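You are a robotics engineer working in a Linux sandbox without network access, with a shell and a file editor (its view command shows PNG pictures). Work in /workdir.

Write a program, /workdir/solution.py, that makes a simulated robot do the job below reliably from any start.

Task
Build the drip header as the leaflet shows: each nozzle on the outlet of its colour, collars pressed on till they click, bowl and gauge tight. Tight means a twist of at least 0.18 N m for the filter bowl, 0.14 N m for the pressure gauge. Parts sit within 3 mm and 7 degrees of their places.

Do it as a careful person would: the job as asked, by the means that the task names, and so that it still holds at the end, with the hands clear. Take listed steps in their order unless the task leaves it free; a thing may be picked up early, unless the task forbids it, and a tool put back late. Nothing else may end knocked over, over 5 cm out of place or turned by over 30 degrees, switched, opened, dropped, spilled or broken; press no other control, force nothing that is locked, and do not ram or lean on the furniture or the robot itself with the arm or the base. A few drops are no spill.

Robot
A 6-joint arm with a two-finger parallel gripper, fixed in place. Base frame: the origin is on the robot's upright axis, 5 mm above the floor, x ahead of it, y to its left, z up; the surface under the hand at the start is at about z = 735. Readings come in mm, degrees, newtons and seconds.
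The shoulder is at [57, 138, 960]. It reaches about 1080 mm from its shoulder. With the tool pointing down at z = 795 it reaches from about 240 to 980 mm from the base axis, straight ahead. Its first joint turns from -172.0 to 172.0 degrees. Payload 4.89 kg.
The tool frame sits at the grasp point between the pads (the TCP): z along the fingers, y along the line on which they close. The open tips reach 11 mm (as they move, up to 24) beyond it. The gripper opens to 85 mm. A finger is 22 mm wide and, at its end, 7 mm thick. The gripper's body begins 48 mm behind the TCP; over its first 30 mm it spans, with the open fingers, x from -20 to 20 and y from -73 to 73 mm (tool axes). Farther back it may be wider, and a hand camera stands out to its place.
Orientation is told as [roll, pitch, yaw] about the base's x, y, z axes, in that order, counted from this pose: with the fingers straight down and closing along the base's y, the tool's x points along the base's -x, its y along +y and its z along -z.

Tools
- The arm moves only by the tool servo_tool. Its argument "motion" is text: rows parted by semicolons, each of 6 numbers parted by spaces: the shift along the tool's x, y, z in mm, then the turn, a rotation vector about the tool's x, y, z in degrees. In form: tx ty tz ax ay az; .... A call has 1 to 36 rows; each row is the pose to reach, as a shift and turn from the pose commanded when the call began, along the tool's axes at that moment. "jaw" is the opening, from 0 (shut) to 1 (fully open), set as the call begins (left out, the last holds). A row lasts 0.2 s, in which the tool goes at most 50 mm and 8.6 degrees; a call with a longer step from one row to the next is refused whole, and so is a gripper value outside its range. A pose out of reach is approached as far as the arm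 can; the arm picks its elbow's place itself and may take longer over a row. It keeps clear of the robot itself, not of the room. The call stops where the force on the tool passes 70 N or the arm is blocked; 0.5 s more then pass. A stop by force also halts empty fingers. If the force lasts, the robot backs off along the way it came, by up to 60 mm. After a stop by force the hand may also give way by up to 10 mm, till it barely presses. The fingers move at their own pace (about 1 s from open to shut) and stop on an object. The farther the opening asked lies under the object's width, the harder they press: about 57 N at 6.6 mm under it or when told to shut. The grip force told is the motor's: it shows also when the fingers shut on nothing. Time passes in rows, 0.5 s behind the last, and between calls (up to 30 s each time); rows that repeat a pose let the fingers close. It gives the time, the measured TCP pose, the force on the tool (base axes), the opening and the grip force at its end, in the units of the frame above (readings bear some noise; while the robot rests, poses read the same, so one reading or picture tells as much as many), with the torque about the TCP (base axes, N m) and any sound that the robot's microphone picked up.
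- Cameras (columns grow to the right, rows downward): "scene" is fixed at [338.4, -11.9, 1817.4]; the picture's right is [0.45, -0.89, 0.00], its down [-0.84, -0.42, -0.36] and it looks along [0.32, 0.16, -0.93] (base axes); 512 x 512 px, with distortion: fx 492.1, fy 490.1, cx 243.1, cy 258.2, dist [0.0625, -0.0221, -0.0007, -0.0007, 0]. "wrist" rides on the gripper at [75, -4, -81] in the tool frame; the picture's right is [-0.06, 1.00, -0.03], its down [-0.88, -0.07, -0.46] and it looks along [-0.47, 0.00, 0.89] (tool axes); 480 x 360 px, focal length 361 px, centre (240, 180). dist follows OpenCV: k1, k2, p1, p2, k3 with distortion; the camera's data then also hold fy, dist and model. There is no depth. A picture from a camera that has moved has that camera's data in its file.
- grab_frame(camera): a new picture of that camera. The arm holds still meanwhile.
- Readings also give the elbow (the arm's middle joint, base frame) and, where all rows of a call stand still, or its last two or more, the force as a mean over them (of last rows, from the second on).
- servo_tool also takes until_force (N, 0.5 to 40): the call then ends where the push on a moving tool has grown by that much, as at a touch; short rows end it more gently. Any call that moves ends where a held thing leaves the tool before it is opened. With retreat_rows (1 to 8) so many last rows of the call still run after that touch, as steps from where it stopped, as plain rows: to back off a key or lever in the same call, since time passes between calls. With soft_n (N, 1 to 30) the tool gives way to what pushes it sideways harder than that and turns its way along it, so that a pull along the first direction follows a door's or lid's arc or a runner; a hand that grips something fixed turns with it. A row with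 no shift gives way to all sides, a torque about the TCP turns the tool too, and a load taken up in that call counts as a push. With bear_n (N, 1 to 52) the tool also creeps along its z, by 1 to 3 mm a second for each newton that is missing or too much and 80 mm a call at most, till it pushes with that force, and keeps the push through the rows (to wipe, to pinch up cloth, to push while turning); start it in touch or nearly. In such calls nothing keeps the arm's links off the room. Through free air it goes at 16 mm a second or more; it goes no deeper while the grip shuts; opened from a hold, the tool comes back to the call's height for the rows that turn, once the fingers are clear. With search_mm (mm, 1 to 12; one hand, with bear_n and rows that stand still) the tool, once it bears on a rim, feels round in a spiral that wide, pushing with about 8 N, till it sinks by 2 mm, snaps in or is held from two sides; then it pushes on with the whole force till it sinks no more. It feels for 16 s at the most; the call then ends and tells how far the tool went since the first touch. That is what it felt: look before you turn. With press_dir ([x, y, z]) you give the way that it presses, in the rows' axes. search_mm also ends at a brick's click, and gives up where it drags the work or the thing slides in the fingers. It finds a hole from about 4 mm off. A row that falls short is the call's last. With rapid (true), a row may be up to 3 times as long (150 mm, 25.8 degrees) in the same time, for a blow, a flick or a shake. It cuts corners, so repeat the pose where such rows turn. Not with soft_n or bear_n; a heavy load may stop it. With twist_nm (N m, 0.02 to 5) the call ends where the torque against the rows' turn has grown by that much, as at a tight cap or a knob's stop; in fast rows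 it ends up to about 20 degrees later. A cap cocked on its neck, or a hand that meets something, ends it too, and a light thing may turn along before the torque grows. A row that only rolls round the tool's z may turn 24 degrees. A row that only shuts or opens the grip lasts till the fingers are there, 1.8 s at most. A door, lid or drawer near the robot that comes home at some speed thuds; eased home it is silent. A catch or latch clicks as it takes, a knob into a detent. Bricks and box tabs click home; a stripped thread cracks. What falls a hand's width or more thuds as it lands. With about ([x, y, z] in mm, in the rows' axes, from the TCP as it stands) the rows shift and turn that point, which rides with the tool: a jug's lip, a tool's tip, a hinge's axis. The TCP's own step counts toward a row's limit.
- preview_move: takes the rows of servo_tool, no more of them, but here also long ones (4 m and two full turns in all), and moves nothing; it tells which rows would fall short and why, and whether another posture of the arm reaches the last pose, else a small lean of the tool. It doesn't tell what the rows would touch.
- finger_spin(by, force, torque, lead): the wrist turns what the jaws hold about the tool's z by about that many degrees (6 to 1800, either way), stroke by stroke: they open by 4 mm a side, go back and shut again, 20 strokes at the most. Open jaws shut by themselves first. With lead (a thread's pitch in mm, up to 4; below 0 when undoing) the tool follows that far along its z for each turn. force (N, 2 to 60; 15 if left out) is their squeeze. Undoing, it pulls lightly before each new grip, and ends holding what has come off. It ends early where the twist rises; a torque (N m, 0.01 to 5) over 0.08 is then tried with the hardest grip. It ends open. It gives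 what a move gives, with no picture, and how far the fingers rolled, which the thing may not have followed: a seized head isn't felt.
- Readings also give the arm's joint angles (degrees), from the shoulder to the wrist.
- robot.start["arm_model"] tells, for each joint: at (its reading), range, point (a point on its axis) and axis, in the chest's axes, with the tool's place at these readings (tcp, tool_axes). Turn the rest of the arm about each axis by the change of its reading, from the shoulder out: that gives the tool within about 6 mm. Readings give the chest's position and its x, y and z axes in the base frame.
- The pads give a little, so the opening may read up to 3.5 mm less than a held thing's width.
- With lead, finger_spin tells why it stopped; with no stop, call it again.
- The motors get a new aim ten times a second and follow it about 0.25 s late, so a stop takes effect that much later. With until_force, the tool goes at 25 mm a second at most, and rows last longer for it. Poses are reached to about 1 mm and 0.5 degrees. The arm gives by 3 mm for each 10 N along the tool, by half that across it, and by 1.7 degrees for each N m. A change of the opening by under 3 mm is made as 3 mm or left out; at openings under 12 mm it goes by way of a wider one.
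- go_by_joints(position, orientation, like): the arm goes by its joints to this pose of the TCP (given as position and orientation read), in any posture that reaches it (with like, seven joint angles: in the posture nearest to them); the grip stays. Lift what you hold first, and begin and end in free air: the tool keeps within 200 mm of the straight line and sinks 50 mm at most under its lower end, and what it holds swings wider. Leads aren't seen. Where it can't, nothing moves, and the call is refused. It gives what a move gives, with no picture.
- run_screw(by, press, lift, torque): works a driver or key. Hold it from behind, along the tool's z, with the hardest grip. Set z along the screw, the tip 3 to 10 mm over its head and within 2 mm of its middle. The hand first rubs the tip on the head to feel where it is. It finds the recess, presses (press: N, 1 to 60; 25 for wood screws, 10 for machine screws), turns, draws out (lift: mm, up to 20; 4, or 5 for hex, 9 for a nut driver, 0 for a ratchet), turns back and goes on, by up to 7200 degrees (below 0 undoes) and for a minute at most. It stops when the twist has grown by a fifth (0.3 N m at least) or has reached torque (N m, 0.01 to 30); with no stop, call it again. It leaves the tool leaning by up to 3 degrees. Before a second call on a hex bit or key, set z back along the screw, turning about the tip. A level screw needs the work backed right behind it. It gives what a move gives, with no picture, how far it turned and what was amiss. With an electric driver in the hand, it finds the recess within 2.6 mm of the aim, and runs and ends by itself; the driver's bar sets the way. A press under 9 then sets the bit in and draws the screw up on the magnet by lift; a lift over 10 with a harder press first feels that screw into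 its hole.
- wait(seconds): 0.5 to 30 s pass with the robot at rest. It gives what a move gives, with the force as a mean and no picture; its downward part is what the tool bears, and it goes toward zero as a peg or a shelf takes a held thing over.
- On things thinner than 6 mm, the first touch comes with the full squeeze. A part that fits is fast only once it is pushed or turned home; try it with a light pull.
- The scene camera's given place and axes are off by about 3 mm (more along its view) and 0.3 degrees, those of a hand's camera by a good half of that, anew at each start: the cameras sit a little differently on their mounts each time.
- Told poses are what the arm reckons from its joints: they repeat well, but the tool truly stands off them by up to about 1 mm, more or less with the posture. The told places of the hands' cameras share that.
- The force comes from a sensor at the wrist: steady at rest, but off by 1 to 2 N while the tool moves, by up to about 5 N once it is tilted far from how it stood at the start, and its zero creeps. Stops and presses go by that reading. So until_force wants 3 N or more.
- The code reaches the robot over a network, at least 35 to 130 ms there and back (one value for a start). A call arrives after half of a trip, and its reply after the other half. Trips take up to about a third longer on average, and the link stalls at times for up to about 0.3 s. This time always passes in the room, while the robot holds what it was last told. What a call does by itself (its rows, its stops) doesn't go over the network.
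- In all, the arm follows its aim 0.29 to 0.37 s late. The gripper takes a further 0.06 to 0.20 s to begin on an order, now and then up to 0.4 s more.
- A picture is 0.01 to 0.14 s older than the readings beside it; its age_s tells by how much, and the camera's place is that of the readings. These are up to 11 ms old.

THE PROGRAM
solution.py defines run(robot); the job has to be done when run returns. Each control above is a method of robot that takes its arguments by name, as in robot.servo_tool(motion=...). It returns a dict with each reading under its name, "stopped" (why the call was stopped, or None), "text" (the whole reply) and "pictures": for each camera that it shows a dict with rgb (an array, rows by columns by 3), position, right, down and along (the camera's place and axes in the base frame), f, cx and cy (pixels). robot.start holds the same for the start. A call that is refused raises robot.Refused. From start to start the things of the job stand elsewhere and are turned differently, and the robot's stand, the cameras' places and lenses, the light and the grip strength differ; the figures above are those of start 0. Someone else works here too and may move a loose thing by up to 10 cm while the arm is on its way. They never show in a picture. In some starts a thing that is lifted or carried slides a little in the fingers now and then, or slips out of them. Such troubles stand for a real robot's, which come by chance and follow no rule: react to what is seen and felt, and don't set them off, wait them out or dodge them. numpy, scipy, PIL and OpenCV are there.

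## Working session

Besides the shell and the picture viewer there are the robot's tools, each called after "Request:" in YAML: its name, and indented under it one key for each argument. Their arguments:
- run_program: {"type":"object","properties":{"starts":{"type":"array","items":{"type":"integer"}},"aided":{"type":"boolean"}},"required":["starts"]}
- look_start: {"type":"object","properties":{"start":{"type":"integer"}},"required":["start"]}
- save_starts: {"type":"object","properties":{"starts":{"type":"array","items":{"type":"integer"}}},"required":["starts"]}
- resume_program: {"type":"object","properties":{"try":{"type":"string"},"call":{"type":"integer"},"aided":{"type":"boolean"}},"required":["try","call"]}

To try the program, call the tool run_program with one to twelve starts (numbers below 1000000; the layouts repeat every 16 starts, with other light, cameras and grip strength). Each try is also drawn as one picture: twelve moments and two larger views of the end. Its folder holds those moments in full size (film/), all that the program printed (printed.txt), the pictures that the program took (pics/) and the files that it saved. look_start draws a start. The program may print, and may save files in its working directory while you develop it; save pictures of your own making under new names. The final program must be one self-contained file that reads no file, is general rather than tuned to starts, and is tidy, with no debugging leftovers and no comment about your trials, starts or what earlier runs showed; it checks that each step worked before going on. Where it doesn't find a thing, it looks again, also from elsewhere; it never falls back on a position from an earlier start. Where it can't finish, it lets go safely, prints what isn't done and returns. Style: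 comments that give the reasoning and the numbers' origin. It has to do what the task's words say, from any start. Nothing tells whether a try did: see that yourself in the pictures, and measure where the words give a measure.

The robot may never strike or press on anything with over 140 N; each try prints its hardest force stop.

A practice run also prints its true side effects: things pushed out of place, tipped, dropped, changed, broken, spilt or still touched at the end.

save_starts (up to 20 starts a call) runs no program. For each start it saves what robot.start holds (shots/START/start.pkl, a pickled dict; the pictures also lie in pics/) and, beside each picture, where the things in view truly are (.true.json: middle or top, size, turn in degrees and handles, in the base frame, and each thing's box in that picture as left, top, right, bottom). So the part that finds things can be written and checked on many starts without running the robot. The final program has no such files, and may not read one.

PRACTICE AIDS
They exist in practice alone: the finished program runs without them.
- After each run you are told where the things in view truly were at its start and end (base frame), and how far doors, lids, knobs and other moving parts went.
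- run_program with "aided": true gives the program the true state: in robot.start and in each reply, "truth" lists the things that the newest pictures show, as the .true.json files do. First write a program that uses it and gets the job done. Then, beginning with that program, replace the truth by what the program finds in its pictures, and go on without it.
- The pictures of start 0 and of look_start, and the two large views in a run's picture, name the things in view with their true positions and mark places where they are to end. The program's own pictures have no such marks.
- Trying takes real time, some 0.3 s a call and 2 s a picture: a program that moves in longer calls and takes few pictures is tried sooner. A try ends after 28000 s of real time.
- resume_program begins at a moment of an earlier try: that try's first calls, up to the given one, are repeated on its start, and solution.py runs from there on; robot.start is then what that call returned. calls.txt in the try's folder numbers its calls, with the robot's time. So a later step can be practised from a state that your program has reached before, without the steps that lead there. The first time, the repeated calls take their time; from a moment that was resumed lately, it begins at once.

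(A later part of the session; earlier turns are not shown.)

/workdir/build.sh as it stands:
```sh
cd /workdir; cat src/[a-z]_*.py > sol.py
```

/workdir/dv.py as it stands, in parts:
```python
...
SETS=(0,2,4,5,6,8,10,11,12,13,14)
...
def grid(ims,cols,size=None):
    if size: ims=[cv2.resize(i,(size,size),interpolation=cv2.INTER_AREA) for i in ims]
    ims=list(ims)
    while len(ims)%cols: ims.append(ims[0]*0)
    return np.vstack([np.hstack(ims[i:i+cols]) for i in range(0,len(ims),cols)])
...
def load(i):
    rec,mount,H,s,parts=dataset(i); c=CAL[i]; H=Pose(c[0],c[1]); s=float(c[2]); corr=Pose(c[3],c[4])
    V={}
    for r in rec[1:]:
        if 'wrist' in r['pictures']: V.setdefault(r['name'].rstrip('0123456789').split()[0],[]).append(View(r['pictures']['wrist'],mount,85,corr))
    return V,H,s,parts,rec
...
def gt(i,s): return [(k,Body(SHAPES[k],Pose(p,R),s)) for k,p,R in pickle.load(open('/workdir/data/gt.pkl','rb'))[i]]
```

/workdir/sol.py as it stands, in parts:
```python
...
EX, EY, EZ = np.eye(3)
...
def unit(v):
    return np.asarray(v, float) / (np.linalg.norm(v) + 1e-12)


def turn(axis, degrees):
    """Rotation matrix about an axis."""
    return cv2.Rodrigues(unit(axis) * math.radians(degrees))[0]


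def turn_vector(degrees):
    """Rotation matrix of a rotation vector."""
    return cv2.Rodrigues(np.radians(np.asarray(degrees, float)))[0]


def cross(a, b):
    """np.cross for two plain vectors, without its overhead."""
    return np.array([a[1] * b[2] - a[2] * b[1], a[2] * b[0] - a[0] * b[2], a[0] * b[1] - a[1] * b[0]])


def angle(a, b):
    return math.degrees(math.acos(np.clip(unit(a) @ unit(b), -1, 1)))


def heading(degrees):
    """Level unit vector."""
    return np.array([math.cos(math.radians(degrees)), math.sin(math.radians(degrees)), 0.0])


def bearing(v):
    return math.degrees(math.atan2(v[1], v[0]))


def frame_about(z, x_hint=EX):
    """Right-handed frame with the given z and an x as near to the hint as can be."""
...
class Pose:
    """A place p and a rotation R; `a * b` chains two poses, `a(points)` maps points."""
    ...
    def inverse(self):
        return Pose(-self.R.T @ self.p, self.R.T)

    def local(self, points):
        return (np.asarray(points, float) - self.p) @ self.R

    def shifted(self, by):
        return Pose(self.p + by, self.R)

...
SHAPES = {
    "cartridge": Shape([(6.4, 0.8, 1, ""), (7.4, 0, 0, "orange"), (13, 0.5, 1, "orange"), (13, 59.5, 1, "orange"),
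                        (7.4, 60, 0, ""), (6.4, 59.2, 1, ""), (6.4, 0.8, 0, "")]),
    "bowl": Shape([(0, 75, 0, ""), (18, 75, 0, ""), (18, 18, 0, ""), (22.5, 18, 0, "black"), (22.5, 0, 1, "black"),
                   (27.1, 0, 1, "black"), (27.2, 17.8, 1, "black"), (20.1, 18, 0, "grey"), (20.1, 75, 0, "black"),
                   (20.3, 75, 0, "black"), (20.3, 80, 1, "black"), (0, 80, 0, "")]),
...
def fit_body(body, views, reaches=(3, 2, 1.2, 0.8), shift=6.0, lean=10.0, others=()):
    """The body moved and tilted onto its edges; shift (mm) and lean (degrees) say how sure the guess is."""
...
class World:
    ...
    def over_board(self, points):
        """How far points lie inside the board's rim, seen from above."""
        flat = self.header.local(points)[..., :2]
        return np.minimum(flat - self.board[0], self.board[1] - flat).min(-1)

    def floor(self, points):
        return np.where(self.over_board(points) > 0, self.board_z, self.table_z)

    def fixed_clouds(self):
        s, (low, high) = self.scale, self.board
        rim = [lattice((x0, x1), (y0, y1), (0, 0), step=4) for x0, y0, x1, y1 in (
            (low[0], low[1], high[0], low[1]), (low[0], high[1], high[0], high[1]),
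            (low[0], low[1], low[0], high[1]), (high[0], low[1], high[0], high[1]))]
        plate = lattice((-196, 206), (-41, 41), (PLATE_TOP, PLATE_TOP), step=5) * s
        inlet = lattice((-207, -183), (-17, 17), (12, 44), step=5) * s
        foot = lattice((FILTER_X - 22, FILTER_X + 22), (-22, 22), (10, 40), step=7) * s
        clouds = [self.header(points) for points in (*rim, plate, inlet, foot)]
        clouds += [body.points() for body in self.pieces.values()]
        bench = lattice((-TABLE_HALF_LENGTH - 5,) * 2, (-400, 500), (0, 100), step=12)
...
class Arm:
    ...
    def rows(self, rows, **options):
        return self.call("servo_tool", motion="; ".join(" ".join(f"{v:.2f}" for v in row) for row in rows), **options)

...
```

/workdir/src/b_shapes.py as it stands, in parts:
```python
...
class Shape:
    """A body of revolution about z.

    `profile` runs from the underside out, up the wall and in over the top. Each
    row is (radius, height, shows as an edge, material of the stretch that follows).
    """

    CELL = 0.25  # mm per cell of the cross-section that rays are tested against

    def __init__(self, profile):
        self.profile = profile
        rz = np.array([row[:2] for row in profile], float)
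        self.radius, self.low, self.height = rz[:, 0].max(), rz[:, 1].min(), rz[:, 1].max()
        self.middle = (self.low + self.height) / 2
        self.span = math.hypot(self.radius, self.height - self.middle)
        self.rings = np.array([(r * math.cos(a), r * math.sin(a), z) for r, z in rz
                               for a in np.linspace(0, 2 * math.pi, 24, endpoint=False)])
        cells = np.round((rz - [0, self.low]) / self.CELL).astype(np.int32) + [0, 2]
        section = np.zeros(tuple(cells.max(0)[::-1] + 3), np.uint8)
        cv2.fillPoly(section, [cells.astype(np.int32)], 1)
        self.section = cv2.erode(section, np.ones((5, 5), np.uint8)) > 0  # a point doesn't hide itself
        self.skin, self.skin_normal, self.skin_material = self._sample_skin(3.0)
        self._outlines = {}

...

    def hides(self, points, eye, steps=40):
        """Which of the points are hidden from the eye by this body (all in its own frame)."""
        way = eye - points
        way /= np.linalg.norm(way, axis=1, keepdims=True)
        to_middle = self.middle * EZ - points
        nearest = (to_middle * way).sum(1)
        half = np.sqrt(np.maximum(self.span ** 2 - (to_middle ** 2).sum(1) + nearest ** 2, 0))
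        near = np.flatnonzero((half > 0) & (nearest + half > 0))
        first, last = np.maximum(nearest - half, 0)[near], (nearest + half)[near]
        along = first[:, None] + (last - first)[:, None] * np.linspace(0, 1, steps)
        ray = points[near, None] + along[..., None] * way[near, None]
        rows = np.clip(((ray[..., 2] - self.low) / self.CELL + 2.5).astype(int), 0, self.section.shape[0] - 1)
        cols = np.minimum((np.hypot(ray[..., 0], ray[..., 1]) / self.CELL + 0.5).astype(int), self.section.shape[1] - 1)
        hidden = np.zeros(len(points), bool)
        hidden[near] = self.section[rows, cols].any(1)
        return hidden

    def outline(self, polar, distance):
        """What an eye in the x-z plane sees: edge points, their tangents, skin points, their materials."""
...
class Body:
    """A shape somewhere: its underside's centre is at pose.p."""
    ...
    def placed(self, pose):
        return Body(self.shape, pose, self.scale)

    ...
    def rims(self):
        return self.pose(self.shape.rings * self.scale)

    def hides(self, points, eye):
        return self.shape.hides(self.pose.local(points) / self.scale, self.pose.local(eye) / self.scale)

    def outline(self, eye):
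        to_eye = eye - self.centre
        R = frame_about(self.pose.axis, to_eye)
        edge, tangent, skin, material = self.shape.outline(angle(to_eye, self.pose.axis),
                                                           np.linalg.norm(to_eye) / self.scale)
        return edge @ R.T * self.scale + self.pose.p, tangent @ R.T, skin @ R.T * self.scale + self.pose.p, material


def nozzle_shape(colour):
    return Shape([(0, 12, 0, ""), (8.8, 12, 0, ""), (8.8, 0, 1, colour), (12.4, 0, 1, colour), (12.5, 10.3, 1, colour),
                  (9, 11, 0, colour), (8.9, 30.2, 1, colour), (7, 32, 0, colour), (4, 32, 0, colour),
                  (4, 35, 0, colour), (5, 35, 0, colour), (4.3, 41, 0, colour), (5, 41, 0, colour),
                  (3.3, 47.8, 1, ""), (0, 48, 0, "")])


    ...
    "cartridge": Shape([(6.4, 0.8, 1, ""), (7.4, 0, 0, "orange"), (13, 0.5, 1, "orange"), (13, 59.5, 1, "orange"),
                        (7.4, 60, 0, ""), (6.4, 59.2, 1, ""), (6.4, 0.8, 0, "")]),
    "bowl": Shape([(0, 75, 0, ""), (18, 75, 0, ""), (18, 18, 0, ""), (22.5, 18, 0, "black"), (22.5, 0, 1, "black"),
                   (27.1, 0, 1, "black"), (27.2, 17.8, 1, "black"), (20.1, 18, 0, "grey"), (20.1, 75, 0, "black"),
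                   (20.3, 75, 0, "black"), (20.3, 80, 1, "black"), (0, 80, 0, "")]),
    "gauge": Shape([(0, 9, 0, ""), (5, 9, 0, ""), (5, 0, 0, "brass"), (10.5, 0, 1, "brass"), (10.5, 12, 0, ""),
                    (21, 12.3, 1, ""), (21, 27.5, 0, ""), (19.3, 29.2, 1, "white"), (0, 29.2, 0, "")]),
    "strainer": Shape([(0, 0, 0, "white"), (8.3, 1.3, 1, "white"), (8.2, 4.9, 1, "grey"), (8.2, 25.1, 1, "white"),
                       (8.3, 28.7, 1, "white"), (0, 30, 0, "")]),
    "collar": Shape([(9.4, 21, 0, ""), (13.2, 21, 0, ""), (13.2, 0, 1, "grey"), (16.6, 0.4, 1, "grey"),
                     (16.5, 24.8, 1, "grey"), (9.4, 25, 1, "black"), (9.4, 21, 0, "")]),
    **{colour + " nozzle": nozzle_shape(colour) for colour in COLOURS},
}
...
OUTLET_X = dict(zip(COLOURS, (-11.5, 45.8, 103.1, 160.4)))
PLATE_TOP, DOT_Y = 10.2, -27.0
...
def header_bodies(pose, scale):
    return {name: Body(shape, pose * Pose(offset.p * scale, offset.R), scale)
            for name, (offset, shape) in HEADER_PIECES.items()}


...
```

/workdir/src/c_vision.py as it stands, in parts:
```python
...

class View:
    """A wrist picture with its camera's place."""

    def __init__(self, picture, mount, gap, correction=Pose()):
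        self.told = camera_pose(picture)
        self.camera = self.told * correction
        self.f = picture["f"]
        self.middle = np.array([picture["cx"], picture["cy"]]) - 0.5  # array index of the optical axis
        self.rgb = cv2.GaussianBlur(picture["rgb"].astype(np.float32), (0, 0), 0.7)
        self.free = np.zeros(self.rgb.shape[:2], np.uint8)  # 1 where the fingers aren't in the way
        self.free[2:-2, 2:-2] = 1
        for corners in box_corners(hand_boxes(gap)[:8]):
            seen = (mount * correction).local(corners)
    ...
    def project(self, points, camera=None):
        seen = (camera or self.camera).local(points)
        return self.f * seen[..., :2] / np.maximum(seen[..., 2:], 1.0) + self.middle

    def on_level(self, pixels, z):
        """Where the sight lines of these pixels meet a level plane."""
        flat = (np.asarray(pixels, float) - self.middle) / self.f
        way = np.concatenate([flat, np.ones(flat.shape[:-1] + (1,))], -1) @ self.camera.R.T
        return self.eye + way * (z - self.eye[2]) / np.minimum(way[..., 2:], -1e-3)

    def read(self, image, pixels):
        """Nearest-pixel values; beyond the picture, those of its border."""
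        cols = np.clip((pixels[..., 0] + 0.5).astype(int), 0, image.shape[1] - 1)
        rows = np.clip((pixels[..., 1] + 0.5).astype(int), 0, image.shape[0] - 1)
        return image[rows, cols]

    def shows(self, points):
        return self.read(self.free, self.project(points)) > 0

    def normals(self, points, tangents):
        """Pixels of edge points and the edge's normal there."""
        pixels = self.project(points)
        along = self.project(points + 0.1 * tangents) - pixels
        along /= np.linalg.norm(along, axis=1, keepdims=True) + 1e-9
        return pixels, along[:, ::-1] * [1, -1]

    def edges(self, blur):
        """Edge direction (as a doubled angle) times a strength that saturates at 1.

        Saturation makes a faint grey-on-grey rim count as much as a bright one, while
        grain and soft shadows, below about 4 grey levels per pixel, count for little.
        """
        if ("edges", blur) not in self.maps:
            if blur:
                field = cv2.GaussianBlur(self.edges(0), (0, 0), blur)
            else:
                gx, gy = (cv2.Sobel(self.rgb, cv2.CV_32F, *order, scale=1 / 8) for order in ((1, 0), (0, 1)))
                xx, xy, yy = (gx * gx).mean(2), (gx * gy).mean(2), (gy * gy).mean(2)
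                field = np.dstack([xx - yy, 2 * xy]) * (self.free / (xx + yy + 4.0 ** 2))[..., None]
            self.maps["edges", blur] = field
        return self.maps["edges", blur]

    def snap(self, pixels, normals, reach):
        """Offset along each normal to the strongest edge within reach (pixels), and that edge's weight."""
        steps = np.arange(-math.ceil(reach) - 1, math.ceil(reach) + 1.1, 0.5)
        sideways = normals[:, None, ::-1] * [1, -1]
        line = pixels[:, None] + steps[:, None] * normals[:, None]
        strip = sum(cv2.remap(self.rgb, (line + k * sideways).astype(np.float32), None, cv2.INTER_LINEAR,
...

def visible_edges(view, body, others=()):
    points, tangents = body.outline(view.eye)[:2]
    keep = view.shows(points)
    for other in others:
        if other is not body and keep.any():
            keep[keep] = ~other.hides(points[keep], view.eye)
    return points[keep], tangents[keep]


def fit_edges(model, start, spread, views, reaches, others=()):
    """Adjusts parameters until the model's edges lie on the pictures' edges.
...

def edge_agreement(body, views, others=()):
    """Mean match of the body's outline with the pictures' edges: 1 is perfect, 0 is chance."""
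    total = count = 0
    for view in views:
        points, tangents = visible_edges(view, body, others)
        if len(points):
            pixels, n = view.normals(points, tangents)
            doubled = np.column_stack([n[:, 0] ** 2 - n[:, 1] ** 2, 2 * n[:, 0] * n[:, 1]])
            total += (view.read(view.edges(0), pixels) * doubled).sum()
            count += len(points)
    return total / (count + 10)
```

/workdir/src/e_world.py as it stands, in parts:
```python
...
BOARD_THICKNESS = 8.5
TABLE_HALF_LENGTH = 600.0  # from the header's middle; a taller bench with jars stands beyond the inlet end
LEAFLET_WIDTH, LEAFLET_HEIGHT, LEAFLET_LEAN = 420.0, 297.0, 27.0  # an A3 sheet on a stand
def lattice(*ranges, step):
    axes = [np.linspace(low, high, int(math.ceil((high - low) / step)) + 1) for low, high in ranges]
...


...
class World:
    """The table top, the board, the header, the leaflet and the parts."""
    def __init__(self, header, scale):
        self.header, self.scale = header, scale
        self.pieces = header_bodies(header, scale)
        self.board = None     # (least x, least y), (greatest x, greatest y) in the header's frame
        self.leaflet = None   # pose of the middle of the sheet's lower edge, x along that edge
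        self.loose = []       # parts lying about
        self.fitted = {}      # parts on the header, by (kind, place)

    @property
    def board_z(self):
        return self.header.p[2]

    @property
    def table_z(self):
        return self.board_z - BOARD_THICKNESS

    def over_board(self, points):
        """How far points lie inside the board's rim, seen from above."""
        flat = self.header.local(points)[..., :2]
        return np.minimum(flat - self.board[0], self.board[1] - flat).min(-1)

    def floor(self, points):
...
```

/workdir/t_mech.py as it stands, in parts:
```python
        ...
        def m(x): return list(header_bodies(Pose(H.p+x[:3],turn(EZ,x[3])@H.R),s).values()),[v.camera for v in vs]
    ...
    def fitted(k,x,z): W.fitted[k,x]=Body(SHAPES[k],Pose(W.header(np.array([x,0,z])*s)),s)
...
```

View /workdir/v/a.png

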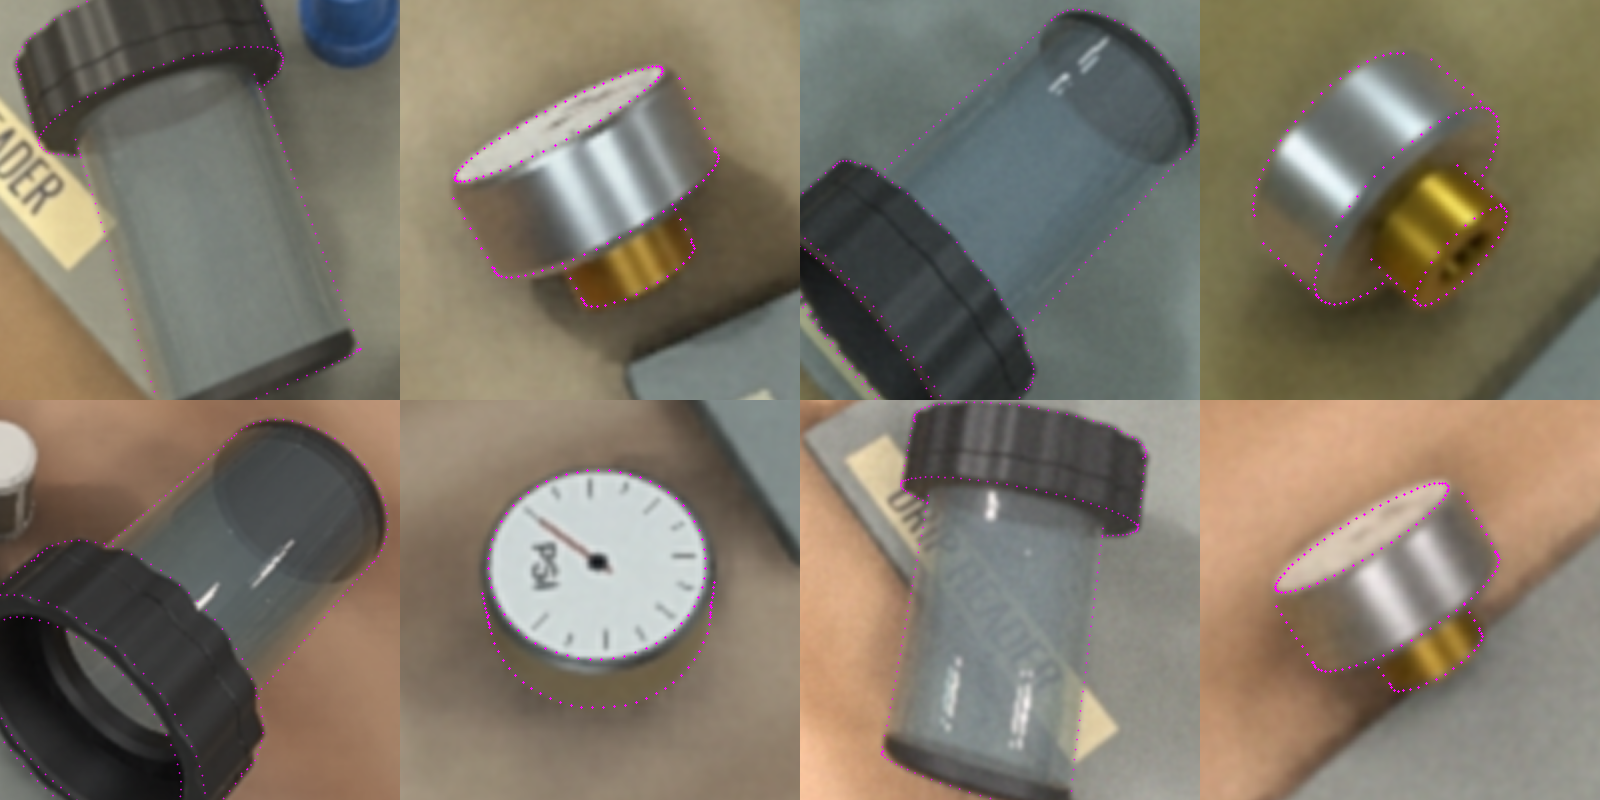

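```bash
cd /workdir && python3 - <<'E'
import re
p='src/c_vision.py'; s=open(p).read()
s=s.replace('''class View:
    """A wrist picture with its camera's place."""

    def __init__(self, picture, mount, gap, correction=Pose()):
''','''def ramp(x, zero, one):
    return np.clip((x - zero) / (one - zero), 0, 1)


# Hue, its tolerance (degrees) and least saturation, once the grey board is made neutral.
# Wood has the warm hues too, but stays under a saturation of 0.45.
TINTS = {"red": (3, 11, 0.50), "orange": (23, 9, 0.55), "yellow": (42, 9, 0.53), "brass": (37, 13, 0.50),
         "green": (122, 38, 0.20), "blue": (221, 22, 0.28)}


class View:
    """A wrist picture with its camera's place; `grey` is the colour that the board has in this light."""

    def __init__(self, picture, mount, gap, correction=Pose(), grey=140.0):
        self.grey = np.float32(grey)
''')
s=s.replace('''        along /= np.linalg.norm(along, axis=1, keepdims=True) + 1e-9
        return pixels, along[:, ::-1] * [1, -1]
''','''        along /= np.linalg.norm(along, axis=1, keepdims=True) + 1e-9
        return pixels, along[:, ::-1] * [1, -1]

    def material(self, name):
        """How much each pixel looks like this material, from 0 to 1."""
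        if name not in self.maps:
            hue, saturation, value = cv2.split(cv2.cvtColor(self.rgb / self.grey, cv2.COLOR_RGB2HSV))
            if name in TINTS:
                middle, tolerance, least = TINTS[name]
                off = np.abs((hue - middle + 180) % 360 - 180)
                match = ramp(off, 1.4 * tolerance, 0.7 * tolerance) * ramp(saturation, least - 0.06, least + 0.06)
            else:
                match = ramp(saturation, 0.27, 0.17) * {"white": ramp(value, 0.85, 1.25), "grey": 1,
                                                        "black": ramp(value, 0.85, 0.6)}[name]
            self.maps[name] = match * self.free
        return self.maps[name]

    def clutter(self, blur):
        """Density of edges that run in several directions: high on parts, low on grain and straight rims."""
        if ("clutter", blur) not in self.maps:
            strength = cv2.GaussianBlur(np.linalg.norm(self.edges(0), axis=2), (0, 0), blur)
            self.maps["clutter", blur] = strength - np.linalg.norm(self.edges(blur), axis=2)
        return self.maps["clutter", blur]
''')
s=s[:s.index('def edge_agreement')]+'''def doubled(normals):
    return np.column_stack([normals[:, 0] ** 2 - normals[:, 1] ** 2, 2 * normals[:, 0] * normals[:, 1]])


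def edge_agreement(body, views, others=()):
    """Mean match of the body's outline with the pictures' edges (1 is perfect, 0 chance), and its length."""
    total = count = 0
    for view in views:
        points, tangents = visible_edges(view, body, others)
        if len(points):
            pixels, normals = view.normals(points, tangents)
            total += (view.read(view.edges(0), pixels) * doubled(normals)).sum()
            count += len(points)
    return total / (count + 10), count / len(views)


def colour_agreement(body, views, others=()):
    """How well the body's materials show; the worst one counts, unless hardly any of it is in sight."""
    matches = {}
    for view in views:
        skin, material = body.outline(view.eye)[2:]
        keep = in_sight(view, skin, body, others)
        for name in set(material[keep]):
            pixels = view.project(skin[keep & (material == name)])
            matches.setdefault(name, []).extend(view.read(view.material(name), pixels))
    total = sum(map(len, matches.values()))
    return min((np.mean(match) for match in matches.values() if len(match) > 0.08 * total), default=0.0)
'''
s=s.replace('''def visible_edges(view, body, others=()):
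    points, tangents = body.outline(view.eye)[:2]
    keep = view.shows(points)
    for other in others:
        if other is not body and keep.any():
            keep[keep] = ~other.hides(points[keep], view.eye)
    return points[keep], tangents[keep]
''','''def in_sight(view, points, body, others):
    """Which of the body's points are neither out of the picture nor behind another body."""
    keep = view.shows(points)
    way = unit(view.eye - body.centre)
    for other in others:
        aside = np.linalg.norm(cross(other.centre - body.centre, way))
        if other is not body and keep.any() and aside < 1.3 * (body.span + other.span):
            keep[keep] = ~other.hides(points[keep], view.eye)
    return keep


def visible_edges(view, body, others=()):
    points, tangents = body.outline(view.eye)[:2]
    keep = in_sight(view, points, body, others)
    return points[keep], tangents[keep]
''')
open(p,'w').write(s)
p='src/b_shapes.py'; s=open(p).read()
s=s.replace('''    @property
    def tilt(self):''','''    @property
    def span(self):
        return self.shape.span * self.scale

    @property
    def tilt(self):''')
s=s.replace('''    def hides(self, points, eye):
        return self.shape.hides(''','''    def overlaps(self, other):
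        """Whether the two would take up the same room by more than the fits' error."""
        if np.linalg.norm(self.centre - other.centre) > self.span + other.span:
            return False
        return any(a.shape.depth(a.pose.local(b.points()) / a.scale).max() > 3 for a, b in ((self, other), (other, self)))

    def hides(self, points, eye):
        return self.shape.hides(''')
s=s.replace('''    def hides(self, points, eye, steps=40):''','''    def depth(self, points):
        """How far points lie inside the outer wall."""
        z = points[:, 2]
        row = np.clip(((z - self.low) / self.CELL + 2.5).astype(int), 0, len(self.wall) - 1)
        return np.minimum(self.wall[row] - np.hypot(points[:, 0], points[:, 1]), np.minimum(z - self.low, self.height - z))

    def hides(self, points, eye, steps=40):''')
s=s.replace('''        self.section = cv2.erode(''','''        self.wall = (section * np.arange(section.shape[1])).max(1) * self.CELL
        self.section = cv2.erode(''')
s=s.replace('''    def __init__(self, profile):
        self.profile = profile
''','''    def __init__(self, profile, rests=(0,), reversible=False):
        self.profile, self.rests, self.reversible = profile, rests, reversible
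''')
s=s.replace('''    row is (radius, height, shows as an edge, material of the stretch that follows).
''','''    row is (radius, height, shows as an edge, material of the stretch that follows).
    `rests` are the tilts of the axis at which it lies on a level top: those of the
    faces of its convex hull. A reversible body is the same at both ends.
''')
s=s.replace('''(3.3, 47.8, 1, ""), (0, 48, 0, "")])''','''(3.3, 47.8, 1, ""), (0, 48, 0, "")], rests=(0, 100))''')
s=s.replace('''(6.4, 0.8, 0, "")]),''','''(6.4, 0.8, 0, "")], rests=(0, 90), reversible=True),''')
s=s.replace('''(20.3, 80, 1, "black"), (0, 80, 0, "")]),''','''(20.3, 80, 1, "black"), (0, 80, 0, "")], rests=(0, 97, 180)),''')
s=s.replace('''(0, 29.2, 0, "")]),''','''(0, 29.2, 0, "")],
                   rests=(0, 52, 90, 180)),''')
s=s.replace('''(0, 30, 0, "")]),''','''(0, 30, 0, "")], rests=(0, 90), reversible=True),''')
s=s.replace('''(9.4, 21, 0, "")]),
    **''','''(9.4, 21, 0, "")], rests=(0, 90, 180)),
    **''')
open(p,'w').write(s)
E
git init -q 2>/dev/null; mv src/e_world.py src/d_world.py
cat > src/e_find.py <<'E'


# --------------------------------------------------------------------------
# Finding the header, the board, the leaflet and the parts
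# --------------------------------------------------------------------------

BOARD_Z_GUESS = 745.0  # the task's "about 735" for the table, plus the board; the calibration measures it


def colour_spots(view, colour, z):
    """Places on a level of the spots of one colour that are about as large as the header's dots."""
    _, _, stats, centres = cv2.connectedComponentsWithStats((view.material(colour) > 0.3).astype(np.uint8))
    places = view.on_level(centres[1:], z)
    areas = stats[1:, cv2.CC_STAT_AREA] * (np.linalg.norm(places - view.eye, axis=1) / view.f) ** 2
    return places[(areas > 80) & (areas < 600)]  # a dot has 250 mm2


def find_header(view):
    """Pose and scale of the header from its row of coloured dots, or None."""
    spots = {colour: colour_spots(view, colour, BOARD_Z_GUESS + PLATE_TOP) for colour in COLOURS}
    best, found = 0.55, None
    for first, second in itertools.combinations(COLOURS, 2):
        for a, b in itertools.product(spots[first], spots[second]):
            scale = np.linalg.norm(b - a) / (OUTLET_X[second] - OUTLET_X[first])
            if 0.82 < scale < 1.18:
                R = turn(EZ, bearing(b - a))
                pose = Pose(a - R @ [OUTLET_X[first], DOT_Y, PLATE_TOP] * scale, R)
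                pieces = header_bodies(pose, scale)
                match = np.mean([colour_agreement(pieces[f"{colour} {piece}"], [view])
                                 for colour in COLOURS for piece in ("dot", "outlet")])
                if match > best:
                    best, found = match, (pose, scale)
    return found


def calibrate(views, pose, scale):
    """Header pose, kit scale and the camera's error of place, from pictures taken from several sides."""

    def unpack(x):
        return Pose(pose.p + x[:3], turn(EZ, x[3]) @ pose.R), x[4], Pose(x[5:8], turn_vector(x[8:]))

    def model(x):
        header, size, correction = unpack(x)
        return list(header_bodies(header, size).values()), [view.told * correction for view in views]

    # The camera's spread is the task's figure: some 2 mm and 0.2 degrees.
    spread = [10, 10, 10, 2, 0.05, 2, 2, 2, 0.2, 0.2, 0.2]
    return unpack(fit_edges(model, [0, 0, 0, 0, scale, 0, 0, 0, 0, 0, 0], spread, views, (7, 5, 4, 3, 2, 1.2, 0.8, 0.8)))


def header_agreement(pieces, views, others=()):
    """Mean match of the header's outlines with the pictures."""
    matches = np.array([edge_agreement(piece, views, [*pieces.values(), *others]) for piece in pieces.values()])
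    return matches[:, 0] @ matches[:, 1] / (matches[:, 1].sum() + 1)


def sample(views, points, image):
    """Mean of image(view) at each point over the views that show it; NaN where none does."""
    total, count = np.zeros(len(points)), np.zeros(len(points))
    for view in views:
        pixels = view.project(points)
        shown = view.read(view.free, pixels)
        total += shown * view.read(image(view), pixels)
        count += shown
    return np.where(count > 0, total / np.maximum(count, 1), np.nan)


def board_colour(views, header):
    points = header(lattice((-200, 200), (55, 85), (0, 0), step=5))  # the bare strip behind the header
    return np.nanmedian([sample(views, points, lambda view: view.rgb[..., k]) for k in range(3)], axis=1)


def find_board(views, header):
    """The board's rim in the header's frame: where, going outward, grey gives way to wood."""

    def rim(axis, first, last, across):
        steps = np.linspace(first, last, round(abs(last - first)) + 1)
        points = np.zeros((len(steps), len(across), 3))
        points[..., axis], points[..., 1 - axis] = steps[:, None], across
        grey = sample(views, header(points.reshape(-1, 3)), lambda view: view.material("grey"))
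        return steps[np.nansum(grey.reshape(len(steps), -1) - 0.5, axis=1).cumsum().argmax()]

    across = np.linspace(-30, 100, 27)
    left, right = rim(0, -220, -TABLE_HALF_LENGTH, across), rim(0, 220, TABLE_HALF_LENGTH, across)
    along = np.concatenate([np.linspace(left + 10, -220, 30), np.linspace(220, right - 10, 30)])
    return np.array([[left, rim(1, 0, -150, along)], [right, rim(1, 60, 230, along)]])


def find_leaflet(views, world):
    """Pose of the sheet's lower edge: a pale strip of the sheet's width with wood before and beside it."""
    cell, corner = 4.0, np.array([-TABLE_HALF_LENGTH, world.board[1, 1] + 10])
    xs, ys = np.arange(corner[0], TABLE_HALF_LENGTH, cell), np.arange(corner[1], 450, cell)
    points = np.stack([*np.meshgrid(xs, ys), np.full((len(ys), len(xs)), -BOARD_THICKNESS)], -1)
    pale = sample(views, world.header(points.reshape(-1, 3)), lambda view: view.material("grey"))
    pale = np.nan_to_num(pale - 0.5).reshape(len(ys), len(xs)).astype(np.float32)
    half = LEAFLET_WIDTH / 2
    offsets = np.stack(np.meshgrid(np.arange(-65, 66), np.arange(-35, 36)), -1) * cell
    best = -math.inf, None
    for yaw in range(-30, 31):
        x, y = np.moveaxis(offsets @ turn(EZ, yaw)[:2, :2], -1, 0)
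        pattern = np.where((np.abs(x) < half) & (y > 0), 1, -1) * ((np.abs(x) < half + 40) & (np.abs(y) < 20))
        match = cv2.filter2D(pale, -1, pattern.astype(np.float32), borderType=cv2.BORDER_CONSTANT)
        row, col = np.unravel_index(match.argmax(), match.shape)
        if match[row, col] > best[0]:
            best = match[row, col], Pose((xs[col], ys[row], -BOARD_THICKNESS), turn(EZ, yaw))
    return world.header * best[1]


def resting(shape, tilt, azimuth, spot, scale):
    """The shape at rest on a level top, with its middle above the spot."""
    axis = heading(azimuth) * math.sin(math.radians(tilt)) + EZ * math.cos(math.radians(tilt))
    body = Body(shape, Pose(spot - axis * shape.middle * scale, frame_about(axis)), scale)
    return body.placed(body.pose.shifted(EZ * (spot[2] - body.rims()[:, 2].min())))


def views_of(point, views, most=4):
    """The nearest views that have the point well in sight."""
    around = point + np.array([(0, 0, 0), (10, 0, 0), (-10, 0, 0), (0, 10, 0), (0, -10, 0)])
    return sorted((view for view in views if view.shows(around).all()),
                  key=lambda view: np.linalg.norm(view.eye - point))[:most]


def guesses_on(shape, spots, views, scale):
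    """Slides the shape, in each way that it can rest, over some neighbouring spots; gives (match, body) pairs."""
    middle, blur, guesses = spots.mean(0), 1.5 if shape.span < 30 else 2.5, []
    for tilt in shape.rests:
        for azimuth in range(0, 1 if tilt % 180 == 0 else 180 if shape.reversible else 360, 12):
            body = resting(shape, tilt, azimuth, middle, scale)
            edge = colour = 0
            for view in views:
                points, tangents, skin, material = body.outline(view.eye)
                shifts = view.project(spots - middle + body.centre)[:, None] - view.project(body.centre)
                pixels, normals = view.normals(*(rows[::1 + len(points) // 70] for rows in (points, tangents)))
                edge = edge + (view.read(view.edges(blur), pixels + shifts) * doubled(normals)).sum(2).mean(1)
                skin, material = (rows[::1 + len(skin) // 25] for rows in (skin, material))
                for name in set(material):
                    pixels = view.project(skin[material == name])
                    colour = colour + view.read(view.material(name), pixels + shifts).sum(1) / len(skin)
            match = edge * colour / len(views) ** 2
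            for _ in range(2):  # two parts of a kind may stand side by side
                best = match.argmax()
                guesses.append((match[best], body.placed(body.pose.shifted(spots[best] - middle))))
                match = match * (np.linalg.norm(spots - spots[best], axis=1) > 1.5 * shape.radius)
    return guesses
E
sh build.sh; cat > e6.py <<'E'
from dv import *
ims=[]
for i in SETS:
    V,H,s,parts,rec=load(i); t=time.time()
    f=find_header(V['over'][0])
    if f is None: print(i,'none'); continue
    H2,s2,corr=calibrate(V['cal'],*f)
    g=board_colour(V['cal'],H2)
    for v in V['sur']: v.grey=np.float32(g)
    W=World(H2,s2); W.board=find_board(V['sur'],H2); L=H2.inverse()*find_leaflet(V['sur'],W)
    tr=pickle.load(open(f'data/{i}.pkl','rb'))[1]
    b=[x for x in tr if 'board' in x['name']]; l=[x for x in tr if 'leaflet' in x['name']]
    print(i,(f[0].p-H.p).round(),round(f[1]-s,2),(H2.p-H.p).round(1),round(header_agreement(header_bodies(H2,s2),V['cal']),2),g.round(),W.board.ravel(),[(H.local(x['centre'])[:2]+k*np.array(x['size'][:2])/2).round() for x in b[:1] for k in(-1,1)],
      'L',L.p.round()[:2],round(bearing(L.R[:,0])),[((Pose(H.local(x['centre']),turn(EZ,x['yaw']-bearing(H.R[:,0])))([0,-x['size'][1]/2,0])).round()[:2],round(x['yaw']-bearing(H.R[:,0])),x['size']) for x in l[:1]],round(time.time()-t,1))
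E
python3 e6.py | sed 's/array//g'
```

```text
0 [-1.  0.  1.] -0.0 [-0.  0.  0.] 0.79 [152. 149. 129.] [-427.  -50.  434.  146.] [([-428.,  -48.]), ([434., 147.])] L [-64. 248.] 14 [(([-64., 245.]), 13, [420.0, 193.0, 265.0])] 0.9
2 [ 2.  0. -9.] 0.02 [ 0. -0. -0.] 0.79 [113. 121. 117.] [-440.  -47.  449.  140.] [([-441.,  -47.]), ([448., 139.])] L [ -8. 218.] -8 [(([ -5., 216.]), -7, [420.0, 193.0, 265.0])] 0.8
4 [-1. -1.  5.] -0.01 [0. 0. 0.] 0.78 [130. 141. 137.] [-428.  -47.  436.  138.] [([-428.,  -46.]), ([436., 139.])] L [ 16. 252.] -1 [(([ 13., 250.]), -2, [420.0, 193.0, 265.0])] 0.7
5 [-1. -0.  2.] -0.01 [ 0. -0.  0.] 0.8 [145. 146. 137.] [-436.  -48.  443.  143.] [([-437.,  -47.]), ([443., 143.])] L [104. 241.] -5 [(([103., 238.]), -5, [420.0, 193.0, 265.0])] 0.8
6 [ 1.  1. -3.] 0.0 [ 0. -0.  0.] 0.75 [158. 149. 141.] [-440.  -50.  447.  149.] [([-440.,  -50.]), ([447., 150.])] L [-40. 223.] -7 [] 0.9
8 [-1.  3. -8.] 0.01 [ 0. -0. -0.] 0.74 [127. 131. 129.] [-444.  -49.  451.  147.] [([-444.,  -49.]), ([451., 147.])] L [ 92. 213.] 2 [(([ 92., 209.]), 2, [420.0, 193.0, 265.0])] 0.8
10 [ 1.  1. -2.] 0.0 [-0.  0. -0.] 0.77 [112. 121. 120.] [-414.  -49.  420.  146.] [([-412.,  -48.]), ([421., 145.])] L [ 56. 252.] 3 [(([ 59., 246.]), 4, [420.0, 193.0, 265.0])] 0.8
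11 [-1.  0.  2.] -0.0 [-0.  0.  0.] 0.78 [122. 131. 128.] [-467.  -49.  445.  146.] [([-438.,  -49.]), ([445., 146.])] L [-76. 240.] -3 [(([-77., 237.]), -2, [420.0, 193.0, 265.0])] 0.8
12 [ 1.  1. -7.] 0.01 [-0.  0. -0.] 0.76 [159. 158. 151.] [-415.  -47.  421.  138.] [([-415.,  -46.]), ([421., 139.])] L [ -8. 244.] 9 [] 0.8
13 [ 1.  1. -1.] 0.0 [ 0.  0. -0.] 0.76 [113. 115. 106.] [-439.  -49.  446.  148.] [([-439.,  -49.]), ([446., 149.])] L [-92. 262.] -12 [(([-94., 259.]), -13, [420.0, 193.0, 265.0])] 0.8
14 [ 0.  0. -3.] 0.01 [ 0.  0. -0.] 0.79 [146. 136. 126.] [-433.  -48.  439.  141.] [([-433.,  -48.]), ([441., 142.])] L [-60. 251.] 3 [] 0.8
```

```bash
cd /workdir && cat > e7.py <<'E'
from dv import *
i=11
V,H,s,parts,rec=load(i); g=board_colour(V['cal'],H)
for v in V['sur']: v.grey=np.float32(g)
xs,ys=np.arange(-620,620,2.),np.arange(-250,380,2.)
P=H(np.stack([*np.meshgrid(xs,ys),np.zeros((len(ys),len(xs)))],-1).reshape(-1,3))
f=lambda im:np.nan_to_num(sample(V['sur'],P,im)).reshape(len(ys),len(xs))[::-1]
rgb=np.dstack([f(lambda v:v.rgb[...,k]) for k in (2,1,0)])
a=f(lambda v:v.material('grey'))*255; c=f(lambda v:v.clutter(7))*1500; d=f(lambda v:v.clutter(12))*1500
cv2.imwrite('v/a.png',np.clip(grid([rgb,np.dstack([a]*3),np.dstack([c]*3),np.dstack([d]*3)],2),0,255))
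E
python3 e7.py
```

```text
[ WARN:0@1.619] global loadsave.cpp:1063 imwrite_ Unsupported depth image for selected encoder is fallbacked to CV_8U.
```

View /workdir/v/a.png

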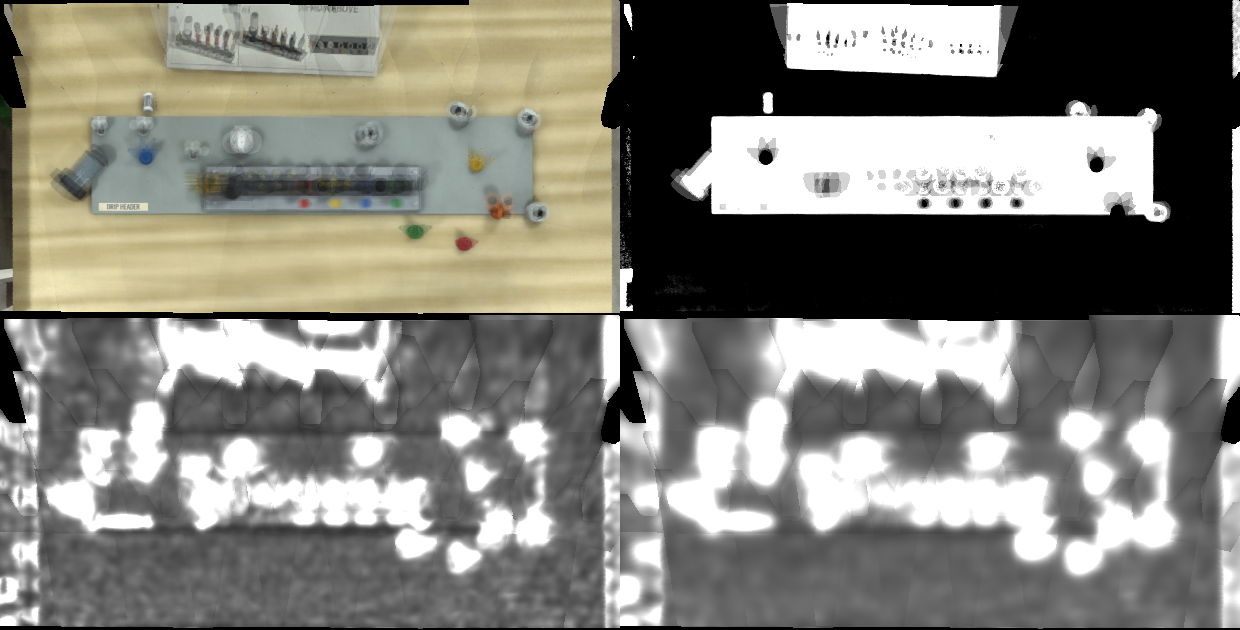

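```bash
cd /workdir && python3 - <<'E'
p='src/e_find.py'; s=open(p).read()
s=s.replace('''        return steps[np.nansum(grey.reshape(len(steps), -1) - 0.5, axis=1).cumsum().argmax()]

    across = np.linspace(-30, 100, 27)''','''        # Grey parts may lie against the rim, so three quarters of a line have to be grey.
        return steps[np.nansum(grey.reshape(len(steps), -1) - 0.75, axis=1).cumsum().argmax()]

    across = np.linspace(-40, 125, 34)''')
s+='''

def promising_spots(kind, spots, views, scale):
    """Those of the spots where the pictures show clutter or, for a coloured part, its colour."""
    shape, keep = SHAPES[kind], np.zeros(len(spots), bool)
    tint = {"cartridge": "orange"}.get(kind, kind.split()[0])
    for height in {shape.radius, shape.middle}:  # of its middle, lying and standing
        points = spots + EZ * height * scale
        if tint in TINTS:
            keep |= sample(views, points, lambda view: view.material(tint)) > 0.4
        else:
            keep |= sample(views, points, lambda view: view.clutter(round(0.45 * shape.span))) > 0.13
    if kind == "bowl":
        keep &= sample(views, spots + EZ * shape.radius, lambda view: cv2.blur(view.material("black"), (61, 61))) > 0.12
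    return spots[keep]


def distinct(ranked):
    """Drops each guess that is much the same as a better one before it."""
    kept = []
    for body in ranked:
        if not any(np.linalg.norm(body.centre - other.centre) < 0.45 * body.span
                   and angle(body.pose.axis, other.pose.axis) < 30 for other in kept):
            kept.append(body)
    return kept


def evidence(body, views, others):
    """How much of the pictures the body explains; 0 if they don't bear it out."""
    edges, length = edge_agreement(body, views, others)
    colour = colour_agreement(body, views, others)
    return (edges - 0.2) * length * colour if edges > 0.3 and colour > 0.4 and length > body.shape.span else 0.0


def find_parts(views, world, area, known=()):
    """The loose parts in an area, given as a function that accepts or rejects spots; `known` ones are left out."""
    fixed = [*world.pieces.values(), *world.fitted.values(), *known]
    candidates = []
    for kind, shape in SHAPES.items():
        step = 2.5 if shape.span < 30 else 4.0
        spots = world.spots(step)
        spots = promising_spots(kind, spots[area(spots)], views, world.scale)
        tiles = np.floor(spots / [16 * step, 16 * step, 2]) @ [1, 1e3, 1e6]
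        guesses = []
        for tile in np.unique(tiles):
            group = spots[tiles == tile]
            near = views_of(group.mean(0) + EZ * shape.radius, views, 3)
            if near:
                guesses += [guess for guess in guesses_on(shape, group, near, world.scale) if guess[0] > 0.1]
        for guess in distinct([body for _, body in sorted(guesses, key=lambda guess: -guess[0])]):
            near = views_of(guess.centre, views)
            if near and not any(guess.overlaps(other) for other in fixed):
                body = fit_body(guess, near, shift=4.0, lean=12.0)
                candidates.append((evidence(body, near, fixed), kind, body, near))
    parts = []
    for worth, kind, body, near in sorted(candidates, key=lambda candidate: -candidate[0]):
        if worth > 0 and not any(body.overlaps(other) for other in fixed + parts) and evidence(body, near, fixed + parts):
            parts.append(body)
    return parts
'''
open(p,'w').write(s)
p='src/d_world.py'; s=open(p).read()
s=s.replace('''    def floor(self, points):
        return np.where(self.over_board(points) > 0, self.board_z, self.table_z)
''','''    def floor(self, points):
        return np.where(self.over_board(points) > 0, self.board_z, self.table_z)

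    def spots(self, step):
        """Places all over the table where a part could rest; at the board's rim, on both levels."""
        flat = lattice((15 - TABLE_HALF_LENGTH, TABLE_HALF_LENGTH - 15), (-290, 330), (0, 0), step=step)
        x, y, _ = self.leaflet.local(self.header(flat)).T
        flat = flat[(np.abs(x) > LEAFLET_WIDTH / 2) | (y < -4)]
        inside = self.over_board(self.header(flat))
        on_plate = (np.abs(flat[:, :2] / self.scale - [5, 0]) < [203, 41]).all(1)
        return self.header(np.vstack([flat[on_plate] + EZ * PLATE_TOP * self.scale, flat[~on_plate & (inside > -4)],
                                      flat[inside < 8] - EZ * BOARD_THICKNESS]))
''')
open(p,'w').write(s)
E
sh build.sh; cat >> dv.py <<'E'
NAME={id(v):k for k,v in SHAPES.items()}
def setup(i):
    V,H,s,parts,rec=load(i); g=board_colour(V['cal'],H)
    for v in V['sur']+V['close']: v.grey=np.float32(g)
    W=World(H,s); W.board=find_board(V['sur'],H); W.leaflet=find_leaflet(V['sur'],W)
    return V,W,gt(i,s)
E
cat > e8.py <<'E'
from dv import *
import sys
for i in (map(int,sys.argv[1:]) if sys.argv[1:] else SETS):
    V,W,G=setup(i); t=time.time()
    P=find_parts(V['sur'],W,lambda p:np.ones(len(p),bool)); t=time.time()-t
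    fixed=list(W.pieces.values()); lo=[]
    for b in P:
        k=NAME[id(b.shape)]; m=[g for kk,g in G if kk==k and np.linalg.norm(g.centre-b.centre)<4 and (angle(g.pose.axis,b.pose.axis)<12 or b.shape.reversible and angle(g.pose.axis,b.pose.axis)>168)]
        vs=views_of(b.centre,V['sur']); e,l=edge_agreement(b,vs,fixed+P); c=colour_agreement(b,vs,fixed+P)
        if m: G=[x for x in G if x[1] is not m[0]]; lo.append((round(e,2),round(c,2),k))
        else: print('  FALSE',k,W.header.local(b.centre).round(),round(b.tilt),round(e,2),round(l),round(c,2),len(vs))
    for k,g in G:
        vs=views_of(g.centre,V['sur']); print('  MISS',k,W.header.local(g.centre).round(),round(g.tilt),np.round(edge_agreement(g,vs,fixed),2),round(colour_agreement(g,vs,fixed),2),len(vs))
    print(i,len(P),round(t,1),W.board.ravel(),'min e',min(lo),'min c',min(lo,key=lambda x:x[1]))
E
python3 e8.py 0 2 | sed 's/np.float..//g'
```

```text
  FALSE collar [133. -27.  24.] 93 0.58 136 0.93 4
  FALSE collar [-359.  -40.   24.] 90 0.43 128 1.0 3
  FALSE collar [ 27. -27.  24.] 87 0.48 140 0.93 4
  FALSE collar [-51.  27.  26.] 83 0.53 100 1.0 4
  FALSE collar [202. -27.  23.] 86 0.4 144 1.0 4
  FALSE collar [-395.  -40.   24.] 90 0.42 120 1.0 3
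  FALSE collar [-33. -27.  24.] 89 0.44 130 0.89 3
  FALSE collar [23. 27. 28.] 83 0.49 100 1.0 4
  FALSE collar [ 69. -27.  24.] 87 0.42 144 0.87 4
  FALSE collar [-188.  -28.   24.] 93 0.4 141 0.93 4
  FALSE collar [164.  27.  29.] 95 0.45 98 1.0 4
  FALSE collar [128.  27.  31.] 96 0.43 104 1.0 4
  FALSE collar [-16.  27.  30.] 96 0.44 96 1.0 4
  FALSE collar [-93.  27.  32.] 83 0.38 113 1.0 4
  FALSE collar [-292.  293.   14.] 96 0.34 150 0.91 2
  FALSE collar [85. 27. 27.] 97 0.38 101 1.0 4
  FALSE collar [-414.   -4.    9.] 88 0.31 129 0.89 3
  FALSE collar [-195.   28.   25.] 94 0.3 122 0.92 4
  FALSE strainer [-423.  -47.   19.] 10 0.39 99 0.49 1
0 34 35.5 [-427.  -49.  434.  146.] min e ((0.46), (0.52), 'strainer') min c ((0.46), (0.52), 'strainer')
  FALSE collar [136. -27.  25.] 93 0.59 146 0.95 4
  FALSE collar [ 25. -27.  24.] 93 0.64 126 0.9 4
  FALSE collar [ -8. -27.  25.] 87 0.65 136 0.77 4
  FALSE collar [ 78. -27.  23.] 87 0.49 144 1.0 4
  FALSE collar [461.  39.   5.] 9 0.48 144 1.0 3
  FALSE collar [-399.  -39.   24.] 91 0.58 105 0.91 3
  FALSE collar [193. -27.  24.] 87 0.44 144 0.94 4
  FALSE collar [-192.  -27.   22.] 87 0.44 144 0.91 4
  FALSE collar [24. 27. 31.] 83 0.45 110 1.0 4
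  FALSE collar [-19.  27.  29.] 96 0.46 102 1.0 4
  FALSE collar [179.  27.  31.] 96 0.44 102 1.0 4
  FALSE collar [-342.  -38.   26.] 89 0.41 125 0.92 4
  FALSE collar [106.  27.  30.] 96 0.38 97 1.0 3
  FALSE collar [-84.  26.  32.] 83 0.36 114 1.0 4
  FALSE collar [-193.   28.   26.] 83 0.35 106 1.0 4
  FALSE collar [-427.  -27.   14.] 91 0.42 107 0.85 3
  MISS collar [458.  37.  11.] 22 [  0.78 140.33] 1.0 3
2 30 38.0 [-440.  -46.  448.  139.] min e ((0.6), (1.0), 'green nozzle') min c ((0.66), (0.77), 'gauge')
```

```bash
cd /workdir && python3 - <<'E'
p='src/c_vision.py'; s=open(p).read()
a=s.index('def edge_agreement'); b=s.index('def colour_agreement')
s=s[:a]+'''def edge_agreement(body, views, others=()):
    """Match of the body's outline with the pictures' edges (1 is perfect, 0 chance), and its length.

    A few parallel lines fit half of any outline, so the stretches that run across the
    best matching direction are averaged apart, and both groups have to match.
    """
    total, count = np.zeros(2), np.zeros(2)
    for view in views:
        points, tangents = visible_edges(view, body, others)
        if len(points):
            pixels, normals = view.normals(points, tangents)
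            direction = doubled(normals)
            match = (view.read(view.edges(0), pixels) * direction).sum(1)
            across = (direction @ (match @ direction) < 0).astype(int)
            total += np.bincount(across, match, 2)
            count += np.bincount(across, minlength=2)
    return math.sqrt(np.maximum(total / (count + 5), 0).prod()), count.sum() / len(views)


'''+s[b:]
open(p,'w').write(s)
p='src/b_shapes.py'; s=open(p).read()
s=s.replace('rests=(0, 90, 180)),\n    **','rests=(0, 20, 90, 180)),\n    **')
s=s.replace("faces of its convex hull.","faces of its convex hull, or astride the board's rim.")
open(p,'w').write(s)
p='src/e_find.py'; s=open(p).read()
s=s.replace('''        for azimuth in range(0, 1 if tilt % 180 == 0 else 180 if shape.reversible else 360, 12):
''','''        sweep = 180 if shape.reversible else 360
        for azimuth in np.linspace(0, sweep, 1 + int(sweep * math.sin(math.radians(tilt)) / 13), endpoint=False):
''')
open(p,'w').write(s)
p='src/d_world.py'; s=open(p).read()
s=s.replace('''        on_plate = (np.abs(flat[:, :2] / self.scale - [5, 0]) < [203, 41]).all(1)
        return self.header(np.vstack([flat[on_plate] + EZ * PLATE_TOP * self.scale, flat[~on_plate & (inside > -4)],
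''','''        on_plate = (np.abs(flat[:, :2] / self.scale - [5, 0]) < [203, 41]).all(1)
        beside_pipe = on_plate & (np.abs(flat[:, 1]) > 20 * self.scale)
        return self.header(np.vstack([flat[beside_pipe] + EZ * PLATE_TOP * self.scale, flat[~on_plate & (inside > -4)],
''')
open(p,'w').write(s)
E
sh build.sh; python3 -m cProfile -s tottime e8.py 2 | sed 's/np.float..//g' | head -40 | cut -c1-150
```

```text
  FALSE strainer [-418.  -34.   15.] 2 0.33 98 0.78 3
2 16 45.5 [-440.  -46.  448.  139.] min e (0.59, (0.95), 'bowl') min c (0.61, (0.77), 'gauge')
         29940279 function calls (29925211 primitive calls) in 46.382 seconds

   Ordered by: internal time

   ncalls  tottime  percall  cumtime  percall filename:lineno(function)
      824    6.197    0.008   34.861    0.042 sol.py:881(guesses_on)
   218236    5.975    0.000    9.804    0.000 sol.py:464(read)
   563520    5.135    0.000    5.135    0.000 {method 'reduce' of 'numpy.ufunc' objects}
   492293    3.121    0.000    4.744    0.000 sol.py:454(project)
   538611    2.094    0.000    2.738    0.000 _methods.py:98(_clip)
   980026    1.883    0.000    3.719    0.000 _linalg.py:2623(norm)
   507890    1.613    0.000    1.693    0.000 sol.py:81(local)
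     5954    1.609    0.000    1.967    0.000 sol.py:221(hides)
    85483    1.300    0.000    8.006    0.000 sol.py:314(outline)
   658140    1.215    0.000    1.376    0.000 sol.py:280(at)
   531547    0.809    0.000    2.661    0.000 sol.py:19(unit)
    83684    0.803    0.000    2.792    0.000 sol.py:473(normals)
      192    0.736    0.004    0.736    0.004 {GaussianBlur}
   490813    0.645    0.000    0.645    0.000 {method 'astype' of 'numpy.ndarray' objects}
   198370    0.607    0.000    0.867    0.000 _shape_base_impl.py:628(column_stack)
     6740    0.546    0.000    1.452    0.000 sol.py:517(snap)
   830971    0.486    0.000    0.486    0.000 {method 'dot' of 'numpy.ndarray' objects}
   885963    0.483    0.000    0.483    0.000 getlimits.py:698(__init__)
  1156803    0.448    0.000    0.448    0.000 {built-in method numpy.array}
   538611    0.436    0.000    3.715    0.000 fromnumeric.py:2241(clip)
   114633    0.382    0.000    3.172    0.000 sol.py:51(frame_about)
      470    0.373    0.001    4.041    0.009 sol.py:550(fit_edges)
   278262    0.364    0.000    0.485    0.000 sol.py:33(cross)
    76944    0.362    0.000    0.722    0.000 sol.py:606(doubled)
    20220    0.327    0.000    0.327    0.000 {remap}
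     1006    0.319    0.000    0.619    0.001 sol.py:253(_edges)
    63902    0.301    0.000    0.310    0.000 sol.py:72(__call__)
   837932    0.281    0.000    0.281    0.000 {method 'ravel' of 'numpy.ndarray' objects}
    84219    0.277    0.000    0.934    0.000 _methods.py:117(_mean)
  2113718    0.274    0.000    0.274    0.000 {built-in method numpy.asarray}
   111550    0.267    0.000    0.365    0.000 sol.py:480(material)
    29150    0.257    0.000    1.581    0.000 sol.py:867(resting)
    88613    0.239    0.000    1.532    0.000 sol.py:38(angle)
```

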